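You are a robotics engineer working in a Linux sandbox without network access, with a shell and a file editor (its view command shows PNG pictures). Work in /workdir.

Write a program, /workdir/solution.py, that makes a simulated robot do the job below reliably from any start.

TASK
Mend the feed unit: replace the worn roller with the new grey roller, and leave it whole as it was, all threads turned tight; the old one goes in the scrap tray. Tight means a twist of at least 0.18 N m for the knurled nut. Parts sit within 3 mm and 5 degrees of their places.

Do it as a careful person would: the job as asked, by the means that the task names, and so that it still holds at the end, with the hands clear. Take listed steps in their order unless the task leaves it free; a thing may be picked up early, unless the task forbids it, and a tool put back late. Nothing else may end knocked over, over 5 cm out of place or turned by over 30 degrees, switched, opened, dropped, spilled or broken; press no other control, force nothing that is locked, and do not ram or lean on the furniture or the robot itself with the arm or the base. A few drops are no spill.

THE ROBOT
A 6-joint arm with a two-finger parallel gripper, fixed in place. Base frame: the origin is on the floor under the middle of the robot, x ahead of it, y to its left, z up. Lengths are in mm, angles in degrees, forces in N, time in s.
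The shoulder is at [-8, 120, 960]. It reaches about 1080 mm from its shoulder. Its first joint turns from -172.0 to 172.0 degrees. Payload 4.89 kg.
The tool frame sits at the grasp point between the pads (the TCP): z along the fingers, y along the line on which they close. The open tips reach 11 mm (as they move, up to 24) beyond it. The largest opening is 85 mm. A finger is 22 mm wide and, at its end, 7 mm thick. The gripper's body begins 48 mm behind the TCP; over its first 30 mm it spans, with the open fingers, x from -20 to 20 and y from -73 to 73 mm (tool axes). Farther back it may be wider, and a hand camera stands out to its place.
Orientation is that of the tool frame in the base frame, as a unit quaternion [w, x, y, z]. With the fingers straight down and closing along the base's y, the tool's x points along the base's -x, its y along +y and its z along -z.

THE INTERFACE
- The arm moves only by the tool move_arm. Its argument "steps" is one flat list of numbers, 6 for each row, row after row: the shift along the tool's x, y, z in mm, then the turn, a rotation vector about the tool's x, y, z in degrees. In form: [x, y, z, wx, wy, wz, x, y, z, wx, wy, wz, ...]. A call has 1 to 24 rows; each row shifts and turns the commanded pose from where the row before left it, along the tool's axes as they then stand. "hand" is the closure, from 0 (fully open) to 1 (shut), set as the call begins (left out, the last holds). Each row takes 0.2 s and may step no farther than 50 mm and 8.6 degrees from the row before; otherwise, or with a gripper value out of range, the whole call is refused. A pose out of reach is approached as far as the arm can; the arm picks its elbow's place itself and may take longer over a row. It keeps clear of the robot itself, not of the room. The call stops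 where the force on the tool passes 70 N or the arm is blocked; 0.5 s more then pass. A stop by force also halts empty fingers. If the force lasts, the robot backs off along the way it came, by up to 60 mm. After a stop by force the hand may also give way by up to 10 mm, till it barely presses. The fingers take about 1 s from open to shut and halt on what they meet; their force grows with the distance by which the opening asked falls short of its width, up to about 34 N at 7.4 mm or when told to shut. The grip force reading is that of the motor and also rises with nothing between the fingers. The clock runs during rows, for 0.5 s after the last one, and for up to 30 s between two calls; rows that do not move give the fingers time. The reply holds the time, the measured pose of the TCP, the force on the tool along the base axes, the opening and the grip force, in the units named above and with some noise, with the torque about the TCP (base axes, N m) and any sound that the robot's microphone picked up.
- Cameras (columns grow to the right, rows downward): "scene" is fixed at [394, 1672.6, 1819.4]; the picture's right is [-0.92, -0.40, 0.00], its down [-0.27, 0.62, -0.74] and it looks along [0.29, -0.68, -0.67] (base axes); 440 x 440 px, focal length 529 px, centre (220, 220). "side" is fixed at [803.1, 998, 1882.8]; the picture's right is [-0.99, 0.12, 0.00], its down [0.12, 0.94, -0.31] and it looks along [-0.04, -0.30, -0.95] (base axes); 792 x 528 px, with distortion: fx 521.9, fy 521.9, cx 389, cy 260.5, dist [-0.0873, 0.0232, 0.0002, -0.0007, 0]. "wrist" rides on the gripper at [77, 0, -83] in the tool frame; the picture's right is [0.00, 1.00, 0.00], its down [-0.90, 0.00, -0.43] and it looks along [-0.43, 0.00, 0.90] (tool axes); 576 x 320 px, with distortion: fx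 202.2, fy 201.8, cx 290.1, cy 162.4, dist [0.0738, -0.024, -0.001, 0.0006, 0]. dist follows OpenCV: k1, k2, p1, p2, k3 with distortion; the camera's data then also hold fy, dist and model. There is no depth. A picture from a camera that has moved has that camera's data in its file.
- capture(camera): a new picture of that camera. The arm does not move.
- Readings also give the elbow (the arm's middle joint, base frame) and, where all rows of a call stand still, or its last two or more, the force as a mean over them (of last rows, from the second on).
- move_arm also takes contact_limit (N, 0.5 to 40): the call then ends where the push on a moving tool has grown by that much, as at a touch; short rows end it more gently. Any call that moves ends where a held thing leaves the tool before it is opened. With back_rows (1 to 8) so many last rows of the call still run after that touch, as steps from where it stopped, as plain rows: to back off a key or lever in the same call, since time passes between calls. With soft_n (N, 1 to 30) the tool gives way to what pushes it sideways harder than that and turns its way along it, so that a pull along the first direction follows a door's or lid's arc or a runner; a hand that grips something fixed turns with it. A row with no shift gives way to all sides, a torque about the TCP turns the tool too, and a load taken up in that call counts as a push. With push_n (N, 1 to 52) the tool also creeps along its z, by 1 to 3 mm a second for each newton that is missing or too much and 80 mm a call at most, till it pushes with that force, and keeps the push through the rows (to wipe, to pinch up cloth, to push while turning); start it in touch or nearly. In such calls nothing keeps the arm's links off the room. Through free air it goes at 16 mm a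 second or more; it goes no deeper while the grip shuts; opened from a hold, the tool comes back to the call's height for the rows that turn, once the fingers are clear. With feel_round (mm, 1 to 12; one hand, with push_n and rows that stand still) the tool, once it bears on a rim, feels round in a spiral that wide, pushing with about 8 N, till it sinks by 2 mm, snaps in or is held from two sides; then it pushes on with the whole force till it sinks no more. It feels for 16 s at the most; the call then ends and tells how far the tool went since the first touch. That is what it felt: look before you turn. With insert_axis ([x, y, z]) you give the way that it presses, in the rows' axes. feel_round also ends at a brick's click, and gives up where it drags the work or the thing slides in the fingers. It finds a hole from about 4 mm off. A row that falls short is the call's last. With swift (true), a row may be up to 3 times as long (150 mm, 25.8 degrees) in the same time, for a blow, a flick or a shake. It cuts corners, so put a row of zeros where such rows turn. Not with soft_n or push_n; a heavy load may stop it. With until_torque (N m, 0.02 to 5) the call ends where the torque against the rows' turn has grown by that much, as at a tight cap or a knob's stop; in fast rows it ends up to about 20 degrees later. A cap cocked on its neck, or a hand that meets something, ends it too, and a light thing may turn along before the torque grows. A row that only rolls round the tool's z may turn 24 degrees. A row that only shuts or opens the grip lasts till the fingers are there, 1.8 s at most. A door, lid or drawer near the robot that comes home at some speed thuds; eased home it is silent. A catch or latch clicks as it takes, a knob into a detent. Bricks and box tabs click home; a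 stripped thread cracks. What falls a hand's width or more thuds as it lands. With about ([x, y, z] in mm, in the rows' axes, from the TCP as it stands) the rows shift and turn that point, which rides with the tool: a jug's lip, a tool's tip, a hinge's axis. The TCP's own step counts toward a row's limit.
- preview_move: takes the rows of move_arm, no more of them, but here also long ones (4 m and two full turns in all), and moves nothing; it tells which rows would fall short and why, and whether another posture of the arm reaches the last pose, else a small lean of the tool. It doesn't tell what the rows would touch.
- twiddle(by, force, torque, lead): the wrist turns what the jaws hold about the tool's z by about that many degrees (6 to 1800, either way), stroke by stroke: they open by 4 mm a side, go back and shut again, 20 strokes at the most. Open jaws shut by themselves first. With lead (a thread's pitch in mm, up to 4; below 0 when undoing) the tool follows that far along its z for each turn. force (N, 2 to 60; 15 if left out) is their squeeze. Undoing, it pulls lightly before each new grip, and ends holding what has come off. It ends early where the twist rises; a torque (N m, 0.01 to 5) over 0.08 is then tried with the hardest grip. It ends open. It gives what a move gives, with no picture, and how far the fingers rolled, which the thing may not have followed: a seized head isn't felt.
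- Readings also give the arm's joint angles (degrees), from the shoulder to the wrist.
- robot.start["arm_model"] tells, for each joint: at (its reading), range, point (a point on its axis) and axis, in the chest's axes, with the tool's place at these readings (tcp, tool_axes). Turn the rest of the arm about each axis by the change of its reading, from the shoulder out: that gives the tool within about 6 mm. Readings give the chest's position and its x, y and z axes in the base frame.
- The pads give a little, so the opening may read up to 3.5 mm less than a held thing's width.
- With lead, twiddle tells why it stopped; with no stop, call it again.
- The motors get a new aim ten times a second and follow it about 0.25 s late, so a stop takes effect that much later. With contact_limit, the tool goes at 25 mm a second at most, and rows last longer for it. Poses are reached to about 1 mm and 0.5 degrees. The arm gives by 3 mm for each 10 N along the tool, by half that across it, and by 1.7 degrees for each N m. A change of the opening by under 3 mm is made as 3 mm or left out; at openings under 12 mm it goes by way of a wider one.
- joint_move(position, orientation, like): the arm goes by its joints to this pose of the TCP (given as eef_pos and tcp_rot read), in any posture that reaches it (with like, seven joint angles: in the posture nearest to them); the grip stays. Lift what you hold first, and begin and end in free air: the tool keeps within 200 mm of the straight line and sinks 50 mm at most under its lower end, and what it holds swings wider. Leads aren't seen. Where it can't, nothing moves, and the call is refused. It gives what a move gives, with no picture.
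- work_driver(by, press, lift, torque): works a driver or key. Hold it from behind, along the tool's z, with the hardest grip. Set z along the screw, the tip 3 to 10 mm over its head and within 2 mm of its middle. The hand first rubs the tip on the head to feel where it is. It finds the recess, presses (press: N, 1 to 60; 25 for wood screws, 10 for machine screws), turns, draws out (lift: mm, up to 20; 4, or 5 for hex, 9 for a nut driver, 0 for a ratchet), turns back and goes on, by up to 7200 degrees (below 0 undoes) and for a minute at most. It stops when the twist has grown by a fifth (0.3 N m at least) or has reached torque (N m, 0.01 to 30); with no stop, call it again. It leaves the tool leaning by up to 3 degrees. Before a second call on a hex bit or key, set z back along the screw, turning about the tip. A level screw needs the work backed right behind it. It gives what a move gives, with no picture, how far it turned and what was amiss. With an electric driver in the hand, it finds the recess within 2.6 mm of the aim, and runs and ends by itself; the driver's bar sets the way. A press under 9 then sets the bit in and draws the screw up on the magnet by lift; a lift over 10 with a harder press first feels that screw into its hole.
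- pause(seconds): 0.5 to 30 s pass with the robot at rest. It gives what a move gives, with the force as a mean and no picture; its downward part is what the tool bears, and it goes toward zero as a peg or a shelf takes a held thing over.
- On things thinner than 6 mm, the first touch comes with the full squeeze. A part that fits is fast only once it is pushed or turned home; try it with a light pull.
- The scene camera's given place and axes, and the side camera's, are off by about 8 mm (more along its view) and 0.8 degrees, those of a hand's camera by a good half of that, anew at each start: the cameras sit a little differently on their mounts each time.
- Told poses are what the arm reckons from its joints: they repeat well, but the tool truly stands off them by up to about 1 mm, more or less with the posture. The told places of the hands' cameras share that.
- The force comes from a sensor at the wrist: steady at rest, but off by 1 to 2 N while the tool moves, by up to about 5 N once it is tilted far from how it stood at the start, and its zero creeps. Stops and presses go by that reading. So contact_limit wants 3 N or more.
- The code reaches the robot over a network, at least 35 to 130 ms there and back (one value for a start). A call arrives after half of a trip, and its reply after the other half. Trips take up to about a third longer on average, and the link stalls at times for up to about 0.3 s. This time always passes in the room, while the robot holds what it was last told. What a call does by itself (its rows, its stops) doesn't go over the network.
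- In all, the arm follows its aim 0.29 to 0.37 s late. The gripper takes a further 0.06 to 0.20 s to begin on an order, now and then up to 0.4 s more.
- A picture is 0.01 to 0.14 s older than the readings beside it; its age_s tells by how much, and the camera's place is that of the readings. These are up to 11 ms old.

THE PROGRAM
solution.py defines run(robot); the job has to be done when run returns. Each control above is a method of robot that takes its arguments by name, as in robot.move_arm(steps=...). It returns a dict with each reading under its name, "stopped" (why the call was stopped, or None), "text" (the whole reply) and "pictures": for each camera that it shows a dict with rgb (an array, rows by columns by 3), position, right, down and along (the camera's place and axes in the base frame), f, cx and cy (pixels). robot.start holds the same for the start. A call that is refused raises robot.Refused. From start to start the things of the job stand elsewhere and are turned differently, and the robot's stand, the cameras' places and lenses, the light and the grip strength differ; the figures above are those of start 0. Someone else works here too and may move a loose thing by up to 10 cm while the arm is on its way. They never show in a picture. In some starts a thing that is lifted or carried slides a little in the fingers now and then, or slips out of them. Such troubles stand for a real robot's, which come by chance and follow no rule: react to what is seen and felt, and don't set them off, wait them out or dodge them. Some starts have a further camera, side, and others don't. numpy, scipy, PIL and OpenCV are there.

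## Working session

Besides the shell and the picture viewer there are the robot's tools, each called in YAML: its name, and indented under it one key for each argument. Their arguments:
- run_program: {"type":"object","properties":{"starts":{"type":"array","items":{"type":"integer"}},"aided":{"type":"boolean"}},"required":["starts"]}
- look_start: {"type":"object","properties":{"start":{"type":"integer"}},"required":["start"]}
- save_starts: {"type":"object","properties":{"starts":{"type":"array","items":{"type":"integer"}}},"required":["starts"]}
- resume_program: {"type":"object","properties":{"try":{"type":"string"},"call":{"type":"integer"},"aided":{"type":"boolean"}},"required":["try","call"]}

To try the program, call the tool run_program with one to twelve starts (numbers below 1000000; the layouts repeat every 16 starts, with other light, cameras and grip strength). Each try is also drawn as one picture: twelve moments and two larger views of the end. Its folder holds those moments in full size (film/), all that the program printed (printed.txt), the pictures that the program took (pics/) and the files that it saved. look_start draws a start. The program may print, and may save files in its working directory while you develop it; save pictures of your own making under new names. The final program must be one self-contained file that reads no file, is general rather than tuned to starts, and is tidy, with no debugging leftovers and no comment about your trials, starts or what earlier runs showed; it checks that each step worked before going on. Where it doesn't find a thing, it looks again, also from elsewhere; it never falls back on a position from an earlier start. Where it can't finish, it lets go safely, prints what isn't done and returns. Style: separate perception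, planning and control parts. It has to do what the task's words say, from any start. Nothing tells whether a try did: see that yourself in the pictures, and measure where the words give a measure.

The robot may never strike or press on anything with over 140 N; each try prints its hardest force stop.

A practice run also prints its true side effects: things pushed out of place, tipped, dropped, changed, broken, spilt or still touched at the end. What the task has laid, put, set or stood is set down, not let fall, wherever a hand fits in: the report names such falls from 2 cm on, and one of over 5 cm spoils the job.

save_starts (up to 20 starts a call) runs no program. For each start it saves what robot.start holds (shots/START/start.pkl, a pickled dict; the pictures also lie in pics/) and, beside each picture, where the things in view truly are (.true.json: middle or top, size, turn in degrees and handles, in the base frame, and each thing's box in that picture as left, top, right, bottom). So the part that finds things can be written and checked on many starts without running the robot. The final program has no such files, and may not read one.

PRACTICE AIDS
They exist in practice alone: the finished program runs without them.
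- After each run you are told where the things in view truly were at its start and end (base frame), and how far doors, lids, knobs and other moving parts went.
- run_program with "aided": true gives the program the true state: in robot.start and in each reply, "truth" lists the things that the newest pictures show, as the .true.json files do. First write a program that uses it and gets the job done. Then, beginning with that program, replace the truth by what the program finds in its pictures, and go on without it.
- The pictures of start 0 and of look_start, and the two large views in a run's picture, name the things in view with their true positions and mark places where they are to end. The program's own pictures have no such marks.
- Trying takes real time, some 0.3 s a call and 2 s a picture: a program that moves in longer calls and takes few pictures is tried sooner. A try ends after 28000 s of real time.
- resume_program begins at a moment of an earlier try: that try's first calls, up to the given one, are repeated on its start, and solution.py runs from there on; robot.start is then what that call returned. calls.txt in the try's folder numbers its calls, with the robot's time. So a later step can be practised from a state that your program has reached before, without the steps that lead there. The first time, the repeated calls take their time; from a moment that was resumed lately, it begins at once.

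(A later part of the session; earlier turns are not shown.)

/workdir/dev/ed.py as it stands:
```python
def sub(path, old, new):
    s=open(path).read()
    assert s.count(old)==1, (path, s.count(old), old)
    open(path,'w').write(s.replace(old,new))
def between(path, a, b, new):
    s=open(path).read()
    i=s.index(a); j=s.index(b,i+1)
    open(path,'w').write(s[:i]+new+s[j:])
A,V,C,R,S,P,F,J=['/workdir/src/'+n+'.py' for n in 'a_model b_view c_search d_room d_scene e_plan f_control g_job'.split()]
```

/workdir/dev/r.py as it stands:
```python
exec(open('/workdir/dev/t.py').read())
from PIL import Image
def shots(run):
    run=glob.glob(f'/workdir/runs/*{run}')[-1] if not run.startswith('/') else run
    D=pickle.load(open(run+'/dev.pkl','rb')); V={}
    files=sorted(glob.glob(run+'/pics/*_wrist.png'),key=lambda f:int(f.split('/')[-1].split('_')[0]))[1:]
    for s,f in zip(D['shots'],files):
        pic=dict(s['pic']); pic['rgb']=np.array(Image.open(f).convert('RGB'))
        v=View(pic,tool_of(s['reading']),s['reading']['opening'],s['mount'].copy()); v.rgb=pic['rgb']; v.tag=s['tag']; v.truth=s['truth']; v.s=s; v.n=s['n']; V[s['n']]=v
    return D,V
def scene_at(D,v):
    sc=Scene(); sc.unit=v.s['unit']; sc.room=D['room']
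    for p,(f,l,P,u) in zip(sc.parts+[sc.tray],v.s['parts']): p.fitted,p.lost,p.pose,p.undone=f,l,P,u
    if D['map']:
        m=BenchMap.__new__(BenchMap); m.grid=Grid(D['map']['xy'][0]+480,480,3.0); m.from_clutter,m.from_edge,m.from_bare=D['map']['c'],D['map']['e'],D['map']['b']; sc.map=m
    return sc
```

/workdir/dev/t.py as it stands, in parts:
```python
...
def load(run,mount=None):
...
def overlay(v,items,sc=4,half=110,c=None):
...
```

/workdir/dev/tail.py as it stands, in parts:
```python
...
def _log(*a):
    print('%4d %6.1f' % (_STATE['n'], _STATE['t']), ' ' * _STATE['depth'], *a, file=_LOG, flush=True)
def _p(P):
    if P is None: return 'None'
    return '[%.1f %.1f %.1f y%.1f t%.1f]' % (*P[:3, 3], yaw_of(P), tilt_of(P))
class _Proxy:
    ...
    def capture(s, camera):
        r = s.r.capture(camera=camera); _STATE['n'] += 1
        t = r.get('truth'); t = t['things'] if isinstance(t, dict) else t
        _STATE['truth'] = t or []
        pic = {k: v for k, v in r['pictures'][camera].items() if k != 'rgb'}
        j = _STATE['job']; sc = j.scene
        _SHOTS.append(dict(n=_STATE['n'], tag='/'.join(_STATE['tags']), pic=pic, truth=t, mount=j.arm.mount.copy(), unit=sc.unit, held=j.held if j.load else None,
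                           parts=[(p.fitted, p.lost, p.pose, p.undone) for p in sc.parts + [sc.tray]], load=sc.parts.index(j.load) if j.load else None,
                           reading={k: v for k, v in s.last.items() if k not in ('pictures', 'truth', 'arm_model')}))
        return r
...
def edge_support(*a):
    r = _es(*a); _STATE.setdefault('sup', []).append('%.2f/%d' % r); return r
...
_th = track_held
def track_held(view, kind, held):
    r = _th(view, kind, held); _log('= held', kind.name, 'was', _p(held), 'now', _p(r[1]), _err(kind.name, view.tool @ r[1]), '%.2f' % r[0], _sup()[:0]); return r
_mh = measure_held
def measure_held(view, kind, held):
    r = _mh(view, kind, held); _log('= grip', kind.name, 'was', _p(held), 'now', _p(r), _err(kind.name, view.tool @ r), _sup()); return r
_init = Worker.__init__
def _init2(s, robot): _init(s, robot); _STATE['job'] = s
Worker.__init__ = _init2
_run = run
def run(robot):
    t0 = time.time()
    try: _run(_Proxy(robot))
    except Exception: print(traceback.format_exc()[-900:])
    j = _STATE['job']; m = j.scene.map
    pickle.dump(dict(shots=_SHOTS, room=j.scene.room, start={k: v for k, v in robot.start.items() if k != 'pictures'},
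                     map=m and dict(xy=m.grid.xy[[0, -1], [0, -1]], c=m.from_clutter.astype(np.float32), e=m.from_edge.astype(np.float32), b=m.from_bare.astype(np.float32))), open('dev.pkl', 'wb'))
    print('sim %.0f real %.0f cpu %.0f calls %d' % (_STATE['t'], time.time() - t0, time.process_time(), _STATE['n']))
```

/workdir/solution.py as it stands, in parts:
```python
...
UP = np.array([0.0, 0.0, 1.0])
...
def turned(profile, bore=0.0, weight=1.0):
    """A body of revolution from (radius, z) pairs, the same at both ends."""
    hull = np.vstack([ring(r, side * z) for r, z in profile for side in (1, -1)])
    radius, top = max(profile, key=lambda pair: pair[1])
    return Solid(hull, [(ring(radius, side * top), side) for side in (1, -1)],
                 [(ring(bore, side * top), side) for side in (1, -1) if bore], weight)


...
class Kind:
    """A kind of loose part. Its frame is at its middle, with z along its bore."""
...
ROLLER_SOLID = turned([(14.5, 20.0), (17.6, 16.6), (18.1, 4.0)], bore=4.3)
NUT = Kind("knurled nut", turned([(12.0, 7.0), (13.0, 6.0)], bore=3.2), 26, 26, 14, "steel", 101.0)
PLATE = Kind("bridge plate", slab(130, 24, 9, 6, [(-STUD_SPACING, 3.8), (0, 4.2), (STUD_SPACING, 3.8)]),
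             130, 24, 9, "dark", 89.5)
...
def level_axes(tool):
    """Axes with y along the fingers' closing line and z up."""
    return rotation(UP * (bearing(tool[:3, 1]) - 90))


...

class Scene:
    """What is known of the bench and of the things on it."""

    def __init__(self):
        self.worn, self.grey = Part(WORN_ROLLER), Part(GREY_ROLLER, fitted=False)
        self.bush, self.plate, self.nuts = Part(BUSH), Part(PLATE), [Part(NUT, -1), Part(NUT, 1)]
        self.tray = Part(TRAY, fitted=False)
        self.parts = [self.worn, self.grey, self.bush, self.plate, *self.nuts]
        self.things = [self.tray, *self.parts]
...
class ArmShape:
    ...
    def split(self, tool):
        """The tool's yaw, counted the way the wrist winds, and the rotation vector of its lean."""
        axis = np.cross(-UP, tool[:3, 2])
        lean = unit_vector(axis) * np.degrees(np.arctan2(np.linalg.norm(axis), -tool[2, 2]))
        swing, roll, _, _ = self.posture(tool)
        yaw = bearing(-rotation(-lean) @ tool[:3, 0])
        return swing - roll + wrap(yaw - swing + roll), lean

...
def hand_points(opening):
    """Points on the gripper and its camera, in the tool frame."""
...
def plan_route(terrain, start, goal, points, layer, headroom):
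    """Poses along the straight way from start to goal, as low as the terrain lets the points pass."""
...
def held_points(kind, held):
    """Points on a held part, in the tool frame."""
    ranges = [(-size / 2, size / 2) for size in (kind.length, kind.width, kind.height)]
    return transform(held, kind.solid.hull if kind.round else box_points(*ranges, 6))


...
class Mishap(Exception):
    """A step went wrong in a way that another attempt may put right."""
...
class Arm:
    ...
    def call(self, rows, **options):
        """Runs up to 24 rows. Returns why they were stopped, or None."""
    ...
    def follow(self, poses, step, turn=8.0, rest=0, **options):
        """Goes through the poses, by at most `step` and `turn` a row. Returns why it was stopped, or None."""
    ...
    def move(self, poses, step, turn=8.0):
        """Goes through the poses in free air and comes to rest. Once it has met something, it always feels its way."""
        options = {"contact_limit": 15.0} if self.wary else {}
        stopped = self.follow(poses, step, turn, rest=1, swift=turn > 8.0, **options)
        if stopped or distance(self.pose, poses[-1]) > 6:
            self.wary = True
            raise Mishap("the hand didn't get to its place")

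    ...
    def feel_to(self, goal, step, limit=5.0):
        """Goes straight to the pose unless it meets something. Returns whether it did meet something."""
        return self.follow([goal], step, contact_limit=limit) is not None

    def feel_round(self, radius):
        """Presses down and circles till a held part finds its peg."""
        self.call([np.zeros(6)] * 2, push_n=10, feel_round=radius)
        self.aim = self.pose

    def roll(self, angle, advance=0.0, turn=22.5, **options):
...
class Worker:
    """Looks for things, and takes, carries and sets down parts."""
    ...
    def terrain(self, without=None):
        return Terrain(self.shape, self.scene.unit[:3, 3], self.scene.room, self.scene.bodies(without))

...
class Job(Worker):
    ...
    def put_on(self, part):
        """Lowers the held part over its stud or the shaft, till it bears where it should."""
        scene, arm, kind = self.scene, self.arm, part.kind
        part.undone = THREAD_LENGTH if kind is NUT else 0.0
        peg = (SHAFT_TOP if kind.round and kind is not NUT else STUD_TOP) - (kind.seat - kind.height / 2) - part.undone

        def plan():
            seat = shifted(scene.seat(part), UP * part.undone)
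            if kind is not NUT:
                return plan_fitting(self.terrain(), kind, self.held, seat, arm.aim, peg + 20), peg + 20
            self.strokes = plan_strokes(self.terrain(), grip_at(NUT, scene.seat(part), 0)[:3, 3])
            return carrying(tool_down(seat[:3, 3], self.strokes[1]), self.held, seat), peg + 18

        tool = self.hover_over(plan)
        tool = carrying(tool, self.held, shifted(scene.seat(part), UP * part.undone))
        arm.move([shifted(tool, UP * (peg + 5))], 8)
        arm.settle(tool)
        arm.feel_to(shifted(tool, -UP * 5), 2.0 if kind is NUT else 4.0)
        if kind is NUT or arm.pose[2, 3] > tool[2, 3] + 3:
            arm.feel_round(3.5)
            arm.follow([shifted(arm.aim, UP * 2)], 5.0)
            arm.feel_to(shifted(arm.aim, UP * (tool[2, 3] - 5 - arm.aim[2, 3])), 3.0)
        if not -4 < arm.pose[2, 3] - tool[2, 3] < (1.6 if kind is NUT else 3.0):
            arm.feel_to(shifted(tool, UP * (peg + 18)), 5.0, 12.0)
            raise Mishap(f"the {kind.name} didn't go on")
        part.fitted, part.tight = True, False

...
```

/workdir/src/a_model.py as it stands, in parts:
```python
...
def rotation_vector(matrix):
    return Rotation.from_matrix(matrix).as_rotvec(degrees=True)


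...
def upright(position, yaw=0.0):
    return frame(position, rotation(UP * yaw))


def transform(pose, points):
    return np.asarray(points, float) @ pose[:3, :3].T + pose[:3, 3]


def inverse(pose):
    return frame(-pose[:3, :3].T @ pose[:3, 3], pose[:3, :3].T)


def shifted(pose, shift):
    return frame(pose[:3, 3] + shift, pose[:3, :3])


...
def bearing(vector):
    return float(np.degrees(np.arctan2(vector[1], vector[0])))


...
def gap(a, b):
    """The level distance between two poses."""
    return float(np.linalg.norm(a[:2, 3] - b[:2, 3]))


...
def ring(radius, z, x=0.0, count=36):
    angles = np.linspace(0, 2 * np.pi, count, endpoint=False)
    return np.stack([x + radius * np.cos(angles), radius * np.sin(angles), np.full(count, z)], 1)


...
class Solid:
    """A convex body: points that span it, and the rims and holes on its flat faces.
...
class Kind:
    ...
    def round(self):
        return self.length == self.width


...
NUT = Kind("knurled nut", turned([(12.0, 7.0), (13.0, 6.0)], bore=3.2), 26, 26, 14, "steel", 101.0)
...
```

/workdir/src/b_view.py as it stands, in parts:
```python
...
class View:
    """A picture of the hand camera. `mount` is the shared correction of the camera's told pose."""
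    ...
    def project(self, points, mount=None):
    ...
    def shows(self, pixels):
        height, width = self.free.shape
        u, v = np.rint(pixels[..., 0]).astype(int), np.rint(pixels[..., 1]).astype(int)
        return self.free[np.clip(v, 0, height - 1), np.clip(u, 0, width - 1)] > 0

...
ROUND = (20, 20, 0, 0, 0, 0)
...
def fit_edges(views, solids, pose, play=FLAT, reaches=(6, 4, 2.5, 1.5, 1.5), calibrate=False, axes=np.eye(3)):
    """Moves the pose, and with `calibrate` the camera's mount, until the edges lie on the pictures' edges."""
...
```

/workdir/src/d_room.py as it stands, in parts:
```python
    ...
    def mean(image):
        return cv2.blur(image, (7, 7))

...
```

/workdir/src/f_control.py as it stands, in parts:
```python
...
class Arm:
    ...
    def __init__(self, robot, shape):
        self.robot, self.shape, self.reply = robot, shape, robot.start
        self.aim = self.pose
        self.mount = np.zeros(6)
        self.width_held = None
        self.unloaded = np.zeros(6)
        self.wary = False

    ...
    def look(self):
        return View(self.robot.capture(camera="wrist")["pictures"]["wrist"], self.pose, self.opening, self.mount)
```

View /workdir/dev/v.png

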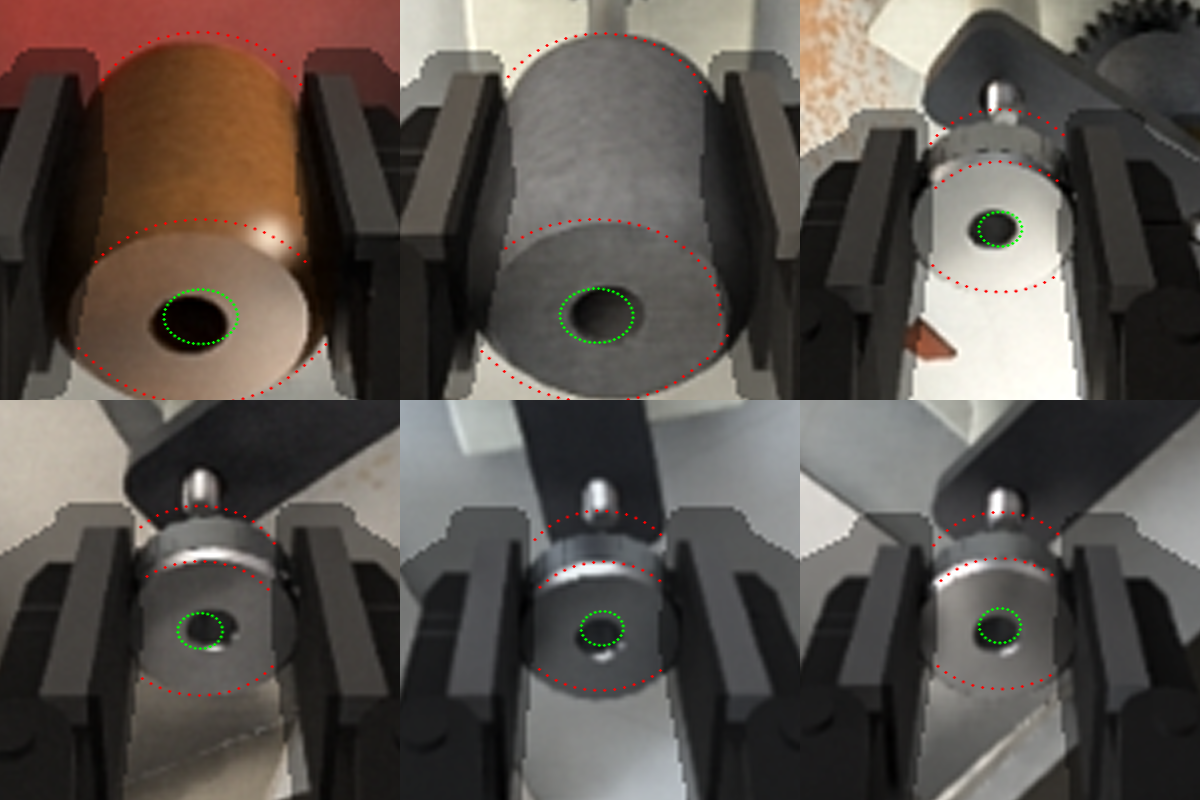

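```bash
cd /workdir && cat > dev/h2.py <<'EOF'
exec(open('/workdir/dev/r.py').read())
ims=[]
for run in ('015_start29','015_start36','015_start24','015_start32'):
    D,V=shots(run)
    T=np.array([np.append((inverse(v.tool)@v.told)[:3,3],rotation_vector((inverse(v.tool)@v.told)[:3,:3]@(inverse(V[min(V)].tool)@V[min(V)].told)[:3,:3].T)) for v in V.values()])
    print(run,T.mean(0),T.std(0),np.abs(T-np.median(T,0)).max(0))
    c=[]
    for v in V.values():
        for t in v.truth or []:
            if t['name']=='knurled nut' and v.s['load'] is None:
                p=np.array(t['centre'],float); d=p-v.pose()[:3,3]; el=np.degrees(np.arctan2(np.linalg.norm(d[:2]),-d[2]))
                if v.shows(v.project(p)) and np.linalg.norm(d)<190: c.append((el-0.15*np.linalg.norm(d),v,p))
    c.sort(key=lambda x:-x[0])
    for _,v,p in c[:3]:
        pose=fit_edges([v],[NUT.solid],upright(p),ROUND)
        ims.append(overlay(v,[([NUT.solid],pose)],sc=6,half=25))
im=np.vstack([np.hstack(ims[i:i+4]) for i in (0,4,8)]); Image.fromarray(im).save('dev/v.png')
EOF
python dev/h2.py; head -c 600 runs/015_start24/calls.txt; grep -rh -o 'it sank.*' runs/009_*/log.txt runs/00[5-8]*/printed.txt runs/010*/*.txt 2>/dev/null | head -3
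```

```text
015_start29 [ 77.47   0.19 -84.02   0.01   0.02  -0.01] [0.74 0.95 0.18 0.06 0.05 0.04] [2.29 2.23 0.51 0.22 0.17 0.09]
015_start36 [ 77.48  -0.01 -83.75  -0.03  -0.02   0.04] [0.68 0.58 0.2  0.05 0.05 0.05] [2.09 1.37 0.52 0.1  0.14 0.13]
015_start24 [ 77.22   0.3  -83.68  -0.09  -0.03  -0.08] [0.72 0.48 0.17 0.05 0.05 0.05] [2.19 1.39 0.49 0.1  0.18 0.1 ]
015_start32 [ 76.81   0.48 -83.74  -0.1    0.05   0.01] [0.81 0.54 0.18 0.07 0.08 0.05] [1.87 1.92 0.55 0.24 0.22 0.13]
1 0.9 s move_arm
2 2.3 s move_arm
3 3.9 s move_arm
4 5.0 s move_arm
5 5.1 s capture
6 6.5 s move_arm
7 6.5 s capture
8 7.9 s move_arm
9 8.0 s capture
10 9.4 s move_arm
11 9.5 s capture
12 17.4 s move_arm
13 17.5 s capture
14 18.9 s move_arm
15 19.0 s capture
16 20.4 s move_arm
17 20.5 s capture
18 22.0 s move_arm
19 22.1 s capture
20 25.4 s move_arm
21 25.5 s capture
22 26.9 s move_arm
23 27.0 s capture
24 28.4 s move_arm
25 28.4 s capture
26 29.8 s move_arm
27 29.9 s capture
28 40.7 s move_arm
29 40.8 s capture
30 43.0 s move_arm
31 43.1 s capture
32 45.6 s move_arm
33 45.7 s capture
34 48.1 it sank and bears again, or is held from two sides; the commanded pose is now the measured one []
it sank and bears again, or is held from two sides; the commanded pose is now the measured one
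```

View /workdir/dev/v.png

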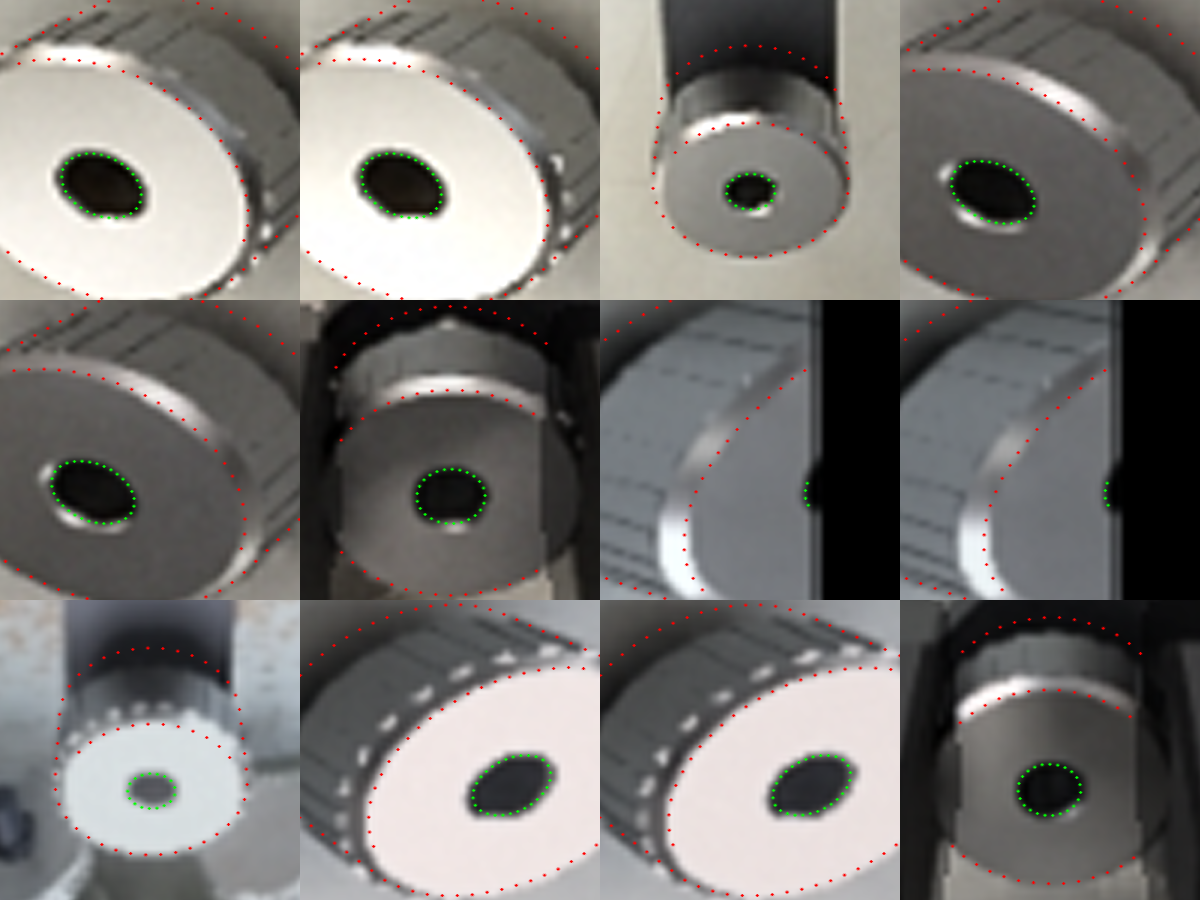

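```bash
cd /workdir && cat > dev/h3.py <<'EOF'
exec(open('/workdir/dev/r.py').read())
for run in ('015_start29','015_start32'):
    D,V=shots(run)
    L=list(V.values())
    T=np.array([(inverse(v.tool)@v.told)[:3,3] for v in L])
    # fit: told = tool*c + d (base const)
    Aa=np.vstack([np.hstack([v.tool[:3,:3],np.eye(3)]) for v in L]); b=np.concatenate([v.told[:3,3]-v.tool[:3,3] for v in L])
    keep=[0,1,2,3,4]; x=np.linalg.lstsq(Aa[:,keep],b,rcond=None)[0]; res=(b-Aa[:,keep]@x).reshape(-1,3)
    print(run,x,res.std(0),L[0].mount,L[-1].mount)
    for v,t,r in list(zip(L,T,res))[::2]: print(v.n,v.tag[-30:],'yaw %.0f'%bearing(-v.tool[:3,0]),v.tool[:3,3].round(),t,r)
EOF
python dev/h3.py | cut -c1-150; cat runs/015_start29/pics/010_wrist.json | head -c 1500
```

```text
015_start29 [ 76.89   0.04 -84.02   0.86  -1.01] [0.17 0.16 0.18] [0. 0. 0. 0. 0. 0.] [ 1.32  1.01 -0.32 -0.04 -0.15  0.19]
5 survey/find_unit/stereo_views yaw 52 [ 446.  485. 1180.] [ 77.25  -1.27 -84.08] [-0.05 -0.09  0.05]
9 survey/find_unit/stereo_views yaw 52 [ 412.  442. 1180.] [ 77.14  -0.93 -83.98] [-0.25  0.21 -0.05]
13 survey/stereo_views yaw 139 [ 531.  558. 1156.] [ 78.31   0.43 -83.89] [-0.05 -0.22 -0.13]
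17 survey/stereo_views yaw 138 [ 573.  522. 1155.] [ 78.3    0.21 -83.94] [ 0.08 -0.05 -0.09]
21 survey/stereo_views yaw -42 [ 598.  494. 1155.] [ 75.64  -0.06 -84.14] [0.01 0.1  0.12]
25 survey/stereo_views yaw -41 [ 556.  531. 1155.] [ 75.45  -0.23 -84.09] [ 0.04 -0.15  0.07]
29 survey/look_around yaw -100 [636. 650. 943.] [ 75.8    0.98 -83.88] [-0.13 -0.24 -0.14]
33 survey/look_around yaw 79 [635. 650. 943.] [ 77.78  -0.9  -84.34] [-0.09 -0.04  0.32]
40 survey/touch_unit yaw 42 [583. 652. 936.] [ 76.83  -1.14 -84.19] [-0.02  0.17  0.17]
50 _off/draw_unit_near/slide_unit yaw 178 [627. 642. 921.] [ 77.79   0.95 -83.9 ] [ 0.01  0.07 -0.12]
110 take_off/unscrew yaw 127 [679. 642. 911.] [ 78.23  -0.06 -84.04] [0.04 0.   0.02]
118 screw/reach_for_nut/hover_over yaw 42 [576. 642. 925.] [ 77.18  -1.43 -83.79] [-0.09 -0.28 -0.23]
182 take_off/park/set_down yaw 135 [483. 644. 841.] [ 78.27   0.19 -83.94] [ 0.01 -0.08 -0.08]
188 take_off/lift_off yaw -179 [628. 642. 890.] [ 77.76   1.13 -83.64] [ 0.02 -0.07 -0.37]
196 /lift_off/reach_for/hover_over yaw -180 [628. 641. 919.] [ 77.7    1.21 -84.1 ] [-0.05 -0.16  0.08]
206 take_off/park/set_down yaw -180 [604. 462. 839.] [ 77.7    1.04 -84.  ] [-0.05  0.01 -0.02]
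212 take_off/lift_off yaw -180 [628. 641. 836.] [ 77.7    0.94 -84.2 ] [-0.05  0.11  0.18]
216 scrap yaw 30 [758. 353. 853.] [ 76.66  -1.1  -83.59] [-0.09  0.13 -0.43]
224 fit/fetch/pick yaw 100 [706. 506. 869.] [ 78.03  -0.42 -84.08] [-0.2  -0.04  0.06]
229 fit/fetch/pick yaw 100 [706. 506. 804.] [ 78.05  -0.52 -83.98] [-0.1  -0.04 -0.04]
233 fit/put_on/hover_over yaw -179 [628. 641. 921.] [ 77.86   1.   -83.64] [ 0.13  0.06 -0.37]
244 fit/fetch/pick yaw -180 [603. 462. 842.] [ 78.     1.11 -84.  ] [ 0.25 -0.06 -0.02]
249 fit/fetch/pick yaw -180 [603. 462. 805.] [ 77.53   1.21 -84.26] [-0.22 -0.16  0.23]
253 fit/put_on/hover_over yaw -180 [628. 642. 921.] [ 77.43   1.11 -84.36] [-0.32 -0.06  0.33]
263 fit/fetch/pick yaw -180 [520. 545. 839.] [ 77.8    1.01 -84.1 ] [0.05 0.04 0.08]
270 fit/fetch/pick yaw -180 [522. 546. 805.] [ 77.9    1.21 -84.  ] [ 0.15 -0.16 -0.02]
274 fit/put_on/hover_over yaw -180 [630. 642. 927.] [ 77.9    1.21 -83.8 ] [ 0.15 -0.16 -0.22]
284 fit/fetch/pick yaw -180 [629. 534. 843.] [ 77.53   0.99 -84.16] [-0.22  0.06  0.14]
289 fit/fetch/pick yaw -180 [629. 535. 805.] [ 77.63   1.19 -84.06] [-0.12 -0.14  0.04]
293 fit/put_on/hover_over yaw 127 [681. 643. 924.] [ 77.99  -0.16 -84.27] [-0.03  0.25  0.25]
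359 fit/fetch/pick yaw 50 [484. 642. 844.] [ 77.37  -1.48 -84.17] [ 0.   -0.33  0.16]
365 fit/fetch/pick yaw 50 [484. 643. 805.] [ 77.01  -1.44 -83.97] [ 0.2  -0.03 -0.04]
369 fit/put_on/hover_over yaw 132 [576. 640. 924.] [ 78.33  -0.24 -84.09] [0.31 0.13 0.06]
437 again/reach_for_nut/hover_over yaw 38 [680. 641. 925.] [ 76.48  -1.18 -83.69] [ 0.22  0.29 -0.32]
463 slide_back/slide_unit yaw -180 [636. 649. 921.] [ 78.     0.83 -84.1 ] [0.25 0.22 0.08]
468 inspect/look_around yaw 39 [635. 648. 969.] [ 76.74  -0.97 -84.1 ] [-0.1   0.32  0.08]
472 inspect/look_around yaw -123 [761. 356. 970.] [ 76.5    0.99 -84.14] [-0.27  0.17  0.12]
015_start32 [ 77.02  -0.01 -83.74  -1.08   0.01] [0.18 0.18 0.18] [0. 0. 0. 0. 0. 0.] [ 1.44  5.51 -5.8  -0.1   0.38 -0.54]
5 survey/find_unit/stereo_views yaw 45 [ 498.  440. 1180.] [ 77.65   0.81 -83.66] [ 0.05  0.12 -0.08]
9 survey/find_unit/stereo_views yaw 45 [ 459.  400. 1180.] [ 78.08   0.67 -83.66] [-0.15 -0.28 -0.08]
13 survey/stereo_views yaw 135 [ 563.  530. 1154.] [ 76.5    0.61 -83.54] [ 0.28 -0.09 -0.2 ]
17 survey/stereo_views yaw 135 [ 602.  492. 1154.] [ 76.4    0.93 -83.82] [-0.02 -0.25  0.09]
21 survey/stereo_views yaw -45 [ 636.  450. 1155.] [ 78.08  -0.64 -83.4 ] [-0.12  0.29 -0.34]
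25 survey/stereo_views yaw -45 [ 597.  488. 1154.] [ 77.79  -0.58 -83.74] [0.14 0.13 0.  ]
29 survey/look_around yaw -105 [580. 525. 936.] [ 76.67  -1.33 -84.06] [-0.28 -0.01  0.32]
33 survey/look_around yaw 75 [579. 525. 936.] [ 77.09   1.18 -83.67] [-0.09  0.23 -0.07]
40 survey/touch_unit yaw 31 [614. 486. 932.] [ 77.98   0.46 -83.89] [ 0.01 -0.1   0.15]
99 take_off/unscrew yaw 121 [614. 484. 912.] [ 76.31   0.97 -83.56] [-0.12  0.1  -0.17]
107 screw/reach_for_nut/hover_over yaw 174 [545. 564. 926.] [ 76.05   0.09 -83.56] [ 0.11 -0.01 -0.18]
220 take_off/park/set_down yaw -165 [629. 620. 841.] [ 75.85  -0.14 -83.83] [-0.07 -0.19  0.09]
226 take_off/lift_off yaw 131 [580. 525. 891.] [ 76.21   0.82 -83.7 ] [-0.08  0.04 -0.03]
234 /lift_off/reach_for/hover_over yaw 130 [579. 525. 920.] [ 76.62   0.89 -83.7 ] [ 0.13 -0.29 -0.04]
245 take_off/park/set_down yaw 135 [760. 547. 840.] [ 75.82   0.46 -83.92] [-0.09  0.49  0.18]
251 take_off/lift_off yaw 130 [579. 524. 838.] [ 76.61   1.01 -83.67] [ 0.04 -0.36 -0.07]
255 scrap yaw 15 [839. 368. 854.] [ 78.26   0.34 -83.61] [-0.21  0.   -0.13]
263 fit/fetch/pick yaw 10 [725. 472. 870.] [ 78.03   0.1  -83.81] [ 0.06 -0.08  0.07]
268 fit/fetch/pick yaw 10 [725. 471. 805.] [ 78.08   0.42 -83.81] [-0.04  0.22  0.07]
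272 fit/put_on/hover_over yaw 131 [579. 524. 921.] [ 76.38   0.87 -83.7 ] [ 0.   -0.12 -0.04]
283 fit/fetch/pick yaw 130 [758. 547. 843.] [ 76.31   0.67 -83.5 ] [ 0.11  0.09 -0.24]
290 fit/fetch/pick yaw 130 [759. 548. 806.] [ 76.39   0.73 -83.6 ] [ 0.11 -0.01 -0.14]
294 fit/put_on/hover_over yaw 131 [579. 525. 922.] [ 76.49   0.59 -83.86] [ 0.29 -0.01  0.12]
302 fit/fetch/pick yaw 135 [688. 393. 839.] [ 76.17   0.93 -83.72] [-0.18 -0.09 -0.02]
307 fit/fetch/pick yaw 135 [688. 393. 806.] [ 76.11   0.92 -83.58] [-0.22 -0.04 -0.16]
311 fit/put_on/hover_over yaw 131 [580. 525. 927.] [ 76.27   0.44 -83.87] [0.25 0.25 0.14]
324 fit/fetch/pick yaw 130 [687. 572. 844.] [ 76.39   0.96 -83.77] [-0.06 -0.16  0.03]
329 fit/fetch/pick yaw 130 [687. 572. 806.] [ 76.36   0.67 -83.77] [0.14 0.04 0.03]
333 fit/put_on/hover_over yaw 121 [614. 486. 925.] [ 76.4    1.15 -84.14] [-0.23 -0.09  0.39]
400 fit/fetch/pick yaw 51 [626. 621. 845.] [ 77.66   0.81 -83.86] [0.04 0.01 0.12]
406 fit/fetch/pick yaw 50 [628. 621. 806.] [ 77.88   0.58 -83.7 ] [ 0.08 -0.29 -0.04]
410 fit/put_on/hover_over yaw 174 [544. 564. 926.] [ 75.91   0.01 -83.71] [-0.02  0.09 -0.04]
524 again/reach_for_nut/hover_over yaw 31 [614. 484. 926.] [ 77.86   0.56 -83.8 ] [0.07 0.04 0.06]
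551 inspect/look_around yaw 35 [580. 525. 971.] [ 77.91   0.57 -83.5 ] [ 0.02 -0.05 -0.23]
555 inspect/look_around yaw -123 [840. 372. 970.] [ 76.22  -1.22 -84.25] [-0.36 -0.03  0.52]
{"position": [364.4, 380.8, 1263.9], "right": [-0.7827, 0.6224, 0.003], "down": [0.5617, 0.7042, 0.4342], "along": [0.2681, 0.3415, -0.9008], "f": 202.2, "cx": 290.1, "cy": 162.4, "fy": 201.8, "dist": [0.0738, -0.024, -0.001, 0.0006, 0], "model": "radial", "age_s": 0.026}
```

```bash
cd /workdir && python - <<'EOF'
exec(open('/workdir/dev/ed.py').read())
sub(F,'''        self.mount = np.zeros(6)
''','''        self.eye = transform(inverse(self.pose), robot.start["pictures"]["wrist"]["position"])
        self.mount = np.zeros(6)
''')
sub(F,'''        return View(self.robot.capture(camera="wrist")["pictures"]["wrist"], self.pose, self.opening, self.mount)''',
'''        """A view whose place is reckoned from the tool's, so that what it shows agrees with where the tool goes."""
        picture = self.robot.capture(camera="wrist")["pictures"]["wrist"]
        return View(dict(picture, position=transform(self.pose, self.eye)), self.pose, self.opening, self.mount)''')
sub('/workdir/dev/tail.py',"j = _STATE['job']; sc = j.scene\n","j = _STATE['job']; sc = j.scene; pic['position'] = transform(j.arm.pose, j.arm.eye); pic['tied'] = True\n")
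sub('/workdir/dev/r.py',"    return D,V\n","""    L=list(V.values())
    if 'tied' not in D['shots'][0]['pic']:
        x=np.linalg.lstsq(np.vstack([np.hstack([v.tool[:3,:3],np.eye(3)[:,:2]]) for v in L]),np.concatenate([v.told[:3,3]-v.tool[:3,3] for v in L]),rcond=None)[0]
        D['d']=np.append(x[3:],0)
        for v in L: v.told[:3,3]-=D['d']
    return D,V
""")
EOF
cat > dev/h4.py <<'EOF'
exec(open('/workdir/dev/r.py').read())
def nut(low,r2=12.0,top=12.0):
    hull=np.vstack([ring(r,z) for r,z in ((top,7),(13,6),(13,low+1),(r2,low),(7,-7))])
    return Solid(hull,[(ring(top,7),1)],[(ring(3.2,7),1)])
cases=[]
for run in ('015_start29','015_start36','015_start24','015_start32','015_start23'):
    D,V=shots(run); print(run,D['d'])
    for v in V.values():
        if v.s['unit'] is None or 'survey' in v.tag: continue
        for i in (4,5):
            f,l,P,u=v.s['parts'][i]
            if v.s['load']==i and 'hover' in v.tag and V.get(v.n+1): cases.append(('held',v,v.tool@v.s['held']))
            elif P is not None and not l and gap(P,v.tool)<10 and v.s['load'] is None: cases.append(('bench',v,shifted(P,-D['d'])))
print(len(cases))
for name,sol in [('old',NUT.solid)]+[(l,nut(l)) for l in (-5,-4,-3.5,-3,-2.5,-2)]:
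    out={'held':[],'bench':[]}
    for k,v,P in cases:
        P2=fit_edges([v],[sol],P,ROUND,(4,2.5,1.5,1.5)); out[k].append(edge_support([v],[sol],P2)[0])
    print(name,{k:(round(np.mean(x),3),round(np.min(x),2)) for k,x in out.items()})
EOF
python dev/h4.py
```

```text
015_start29 [ 0.86 -1.01  0.  ]
015_start36 [ 0.84 -0.67  0.  ]
015_start24 [-0.93 -0.19  0.  ]
015_start32 [-1.08  0.01  0.  ]
015_start23 [-0.3   0.81  0.  ]
49
old {'held': (np.float64(0.613), np.float64(0.53)), 'bench': (np.float64(0.632), np.float64(0.49))}
-5 {'held': (np.float64(0.641), np.float64(0.55)), 'bench': (np.float64(0.646), np.float64(0.51))}
-4 {'held': (np.float64(0.69), np.float64(0.63)), 'bench': (np.float64(0.671), np.float64(0.51))}
-3.5 {'held': (np.float64(0.704), np.float64(0.66)), 'bench': (np.float64(0.678), np.float64(0.51))}
-3 {'held': (np.float64(0.705), np.float64(0.66)), 'bench': (np.float64(0.679), np.float64(0.5))}
-2.5 {'held': (np.float64(0.692), np.float64(0.66)), 'bench': (np.float64(0.671), np.float64(0.51))}
-2 {'held': (np.float64(0.666), np.float64(0.61)), 'bench': (np.float64(0.655), np.float64(0.5))}
```

```bash
cd /workdir && python - <<'EOF'
exec(open('/workdir/dev/ed.py').read())
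sub(A,'''NUT = Kind("knurled nut", turned([(12.0, 7.0), (13.0, 6.0)], bore=3.2), 26, 26, 14, "steel", 101.0)
''','''NUT_SOLID = Solid(np.vstack([ring(r, z) for r, z in ((12, 7), (13, 6), (13, -2.2), (12, -3.2), (7, -7))]),
                  [(ring(12, 7), 1)], [(ring(3.2, 7), 1), (ring(3.2, -7), -1)])
NUT = Kind("knurled nut", NUT_SOLID, 26, 26, 14, "steel", 101.0)
''')
between(S,'def track_held','class Scene','''def track_held(view, kind, held):
    """The (edge support, pose in the tool frame) of a held part that may have slid down or pivoted."""
    def fit(slide, play, handicap):
        pose = fit_edges([view], [kind.solid], shifted(start, -UP * slide), play, (4, 2.5, 1.5),
                         axes=level_axes(view.tool))
        return edge_support([view], [kind.solid], pose)[0] - handicap, pose

    start, slides = view.tool @ held, np.arange(0, min(kind.height, 24), 3.0)
    slid = [fit(slide, (0.1, 0.1, 5, 0, 0, 0), 0.07) for slide in slides]
    fits = [fit(0.0, (0.4, 0.4, 0, 0, 0, 0), 0.0)] + [item for item in slid if item[1][2, 3] < start[2, 3] - 1.2]
    fits += [fit(slide, (0.5, 0.1, 5, 0, 10, 0), 0.15) for slide in slides]
    support, pose = max(fits, key=lambda item: item[0])
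    return support, inverse(view.tool) @ pose


''')
sub(F,'''        """Presses down and circles till a held part finds its peg."""
        self.call([np.zeros(6)] * 2, push_n=10, feel_round=radius)
        self.aim = self.pose
''','''        """Presses down and circles till a held part finds its peg. Returns whether it was felt to."""
        stopped = self.call([np.zeros(6)] * 2, push_n=10, feel_round=radius)
        self.aim = self.pose
        return "it sank" in (stopped or "")
''')
between(J,'''        if kind is NUT or arm.pose[2, 3] > tool[2, 3] + 3:''','''            arm.feel_to(shifted(tool, UP * (peg + 18))''','''        caught = kind is not NUT
        if kind is NUT or arm.pose[2, 3] > tool[2, 3] + 3:
            caught |= arm.feel_round(3.0)
            arm.follow([shifted(arm.aim, UP * 2)], 5.0)
            arm.feel_to(shifted(arm.aim, UP * (tool[2, 3] - 5 - arm.aim[2, 3])), 3.0)
        if not -4 < arm.pose[2, 3] - tool[2, 3] < (3.0 if caught else 1.6):
''')
EOF
cat > dev/stress.py <<'EOF'

# ---------------------------------------------------------------- development: let parts fall on purpose
_travel = Worker.travel
def _travel2(self, goal):
    st = _STATE.setdefault('stress', dict(rng=np.random.default_rng(int(abs(self.robot.start['eef_pos'][0]) * 10 + time.time()) % 2 ** 31), n=0, count={}))
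    if self.load and gap(self.arm.aim, goal) > 40 and st['n'] < 6 and st['rng'].random() < STRESS_P * (0.5 if 'roller' in self.load.kind.name else 1):
        st['n'] += 1
        arm = self.arm
        points = np.vstack([hand_points(arm.opening), held_points(self.load.kind, self.held)])
        poses = plan_route(self.terrain(), arm.aim, goal, points, 2, 16)
        k = int(st['rng'].integers(1, len(poses) - 2))
        arm.move(poses[:k], 18)
        w, arm.width_held = arm.width_held, None
        _log('!! DROP', self.load.kind.name, _p(arm.pose @ self.held), k, len(poses))
        arm.follow(poses[k:k + 5], 12, hand=1 - (w + 9) / 85)
        arm.call([np.zeros(6)], hand=1.0)
        raise Mishap('dropped on purpose')
    _travel(self, goal)
Worker.travel = _travel2
STRESS_P = 0.4
EOF
cat > build.sh <<'EOF'
#!/bin/sh
cd /workdir
case "$1" in
 final) cat src/[a-z]_*.py > solution.py;;
 stress) cat src/[a-z]_*.py dev/tail.py dev/stress.py > solution.py;;
 *) cat src/[a-z]_*.py dev/tail.py > solution.py;;
esac
python -m py_compile solution.py && wc -l solution.py
EOF
sed -i 's/now,65)/now,65,lambda t:0)/' dev/t5.py; python dev/t5.py | head -3
cat > dev/undef.py <<'EOF'
import ast,builtins,sys,re
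src=open(sys.argv[1]).read(); t=ast.parse(src)
import symtable
top=symtable.symtable(src,'s','exec'); G={s.get_name() for s in top.get_symbols() if s.is_assigned() or s.is_imported() or s.is_namespace()}
def walk(tb):
    for s in tb.get_symbols():
        if s.is_global() and s.get_name() not in G and not hasattr(builtins,s.get_name()): print('undefined',s.get_name(),'in',tb.get_name())
        if tb.get_type()=='function' and s.is_local() and s.get_name() in G: print('shadows',s.get_name(),'in',tb.get_name())
        if tb.get_type()=='function' and s.is_local() and not s.is_referenced() and s.get_name() not in('_','self','.0') and not any(s.get_name() in [x.get_name() for x in c.get_symbols()] for c in tb.get_children()): print('unused local',s.get_name(),'in',tb.get_name())
    for c in tb.get_children(): walk(c)
walk(top)
names=[n.name for n in ast.walk(t) if isinstance(n,(ast.FunctionDef,ast.ClassDef))]+list(G)
for n in set(names):
    if len(re.findall(r'\b'+n+r'\b',src))<2 and not n.startswith('__'): print('unused',n)
for i,l in enumerate(src.split('\n'),1):
    if len(l)>120: print('long',i,len(l))
EOF
./build.sh final; python dev/undef.py solution.py; ./build.sh stress
```

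```text
0 [ 29.4  29.4 240.4] 29.5 29.4 draw 0 grip [726. 470. 805.] 0 0 held [0.  0.  4.8] 0 [-51. 129.] 4 945.0 scrap [837. 369. 809.] 39 945 0.4
1 [ 41.5  41.5 299.5] 41.5 41.5 draw 0 grip [606. 444. 805.] 0 0 held [0.  0.  4.8] 0 [-49. 131.] 4 945.0 scrap [720. 290. 809.] 36 945 0.4
2 [-14.6 -14.6 303.2] -14.6 -14.6 draw 0 grip [727. 600. 805.] 0 0 held [0.  0.  4.8] 0 [-49. 131.] 4 945.0 scrap [833. 364. 809.] 35 945 0.3
2029 solution.py
shadows z in ring
shadows x in ring
shadows z in rounded_rectangle
shadows x in moved
shadows z in moved
shadows side in moved
unused local bore in turned
unused local radius in turned
unused local top in turned
shadows r in turned
shadows z in turned
shadows side in turned
unused local length in slab
unused local width in slab
unused local height in slab
unused local corner in slab
shadows side in slab
shadows x in slab
shadows r in slab
shadows stud in seat_offset
shadows stud in unit_solids
shadows x in project
shadows y in project
unused local half in hide_fingers
unused local tip in hide_fingers
shadows side in hide_fingers
shadows x in hide_fingers
shadows y in hide_fingers
shadows z in hide_fingers
shadows run in spread_along
unused local eye in visible_edges
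shadows side in visible_edges
shadows z in look
shadows z in find_blobs
unused local known in find_blobs
shadows z in find_outlines
shadows side in find_outlines
unused local score in find_outlines
shadows x in resting_poses
shadows y in resting_poses
unused local on_side in resting_poses
shadows x in search_part
shadows y in search_part
shadows x in search_unit
shadows y in search_unit
shadows field in enlarge
shadows z in in_fingers
shadows y in in_fingers
unused local start in track
unused local pose in floors_under
unused local others in candidates
shadows z in polar
shadows x in posture
shadows z in posture
unused local yaw0 in blend
unused local lean0 in blend
unused local yaw1 in blend
unused local lean1 in blend
shadows x in box_points
shadows y in box_points
shadows z in box_points
unused local spacing in box_points
unused local index in overlaps
shadows run in plan_route
shadows z in plan_route
unused local now in plan_grip
unused local lift in plan_grip
unused local dislike in plan_grip
unused local shape in plan_grip
unused local points in plan_grip
unused local points in plan_strokes
unused local points in plan_outlooks
unused local swing in plan_outlooks
shadows stud in plan_draw
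unused local terrain in plan_sliding
unused local seat in plan_sliding
unused local shift in plan_sliding
unused local points in plan_sliding
shadows x in pose
shadows y in pose
shadows z in pose
unused local step in follow
unused local turn in follow
shadows run in follow
unused local start in start_thread
unused ANYHOW
unused is_level
long 840 121
long 1107 121
long 1963 122
2129 solution.py
```

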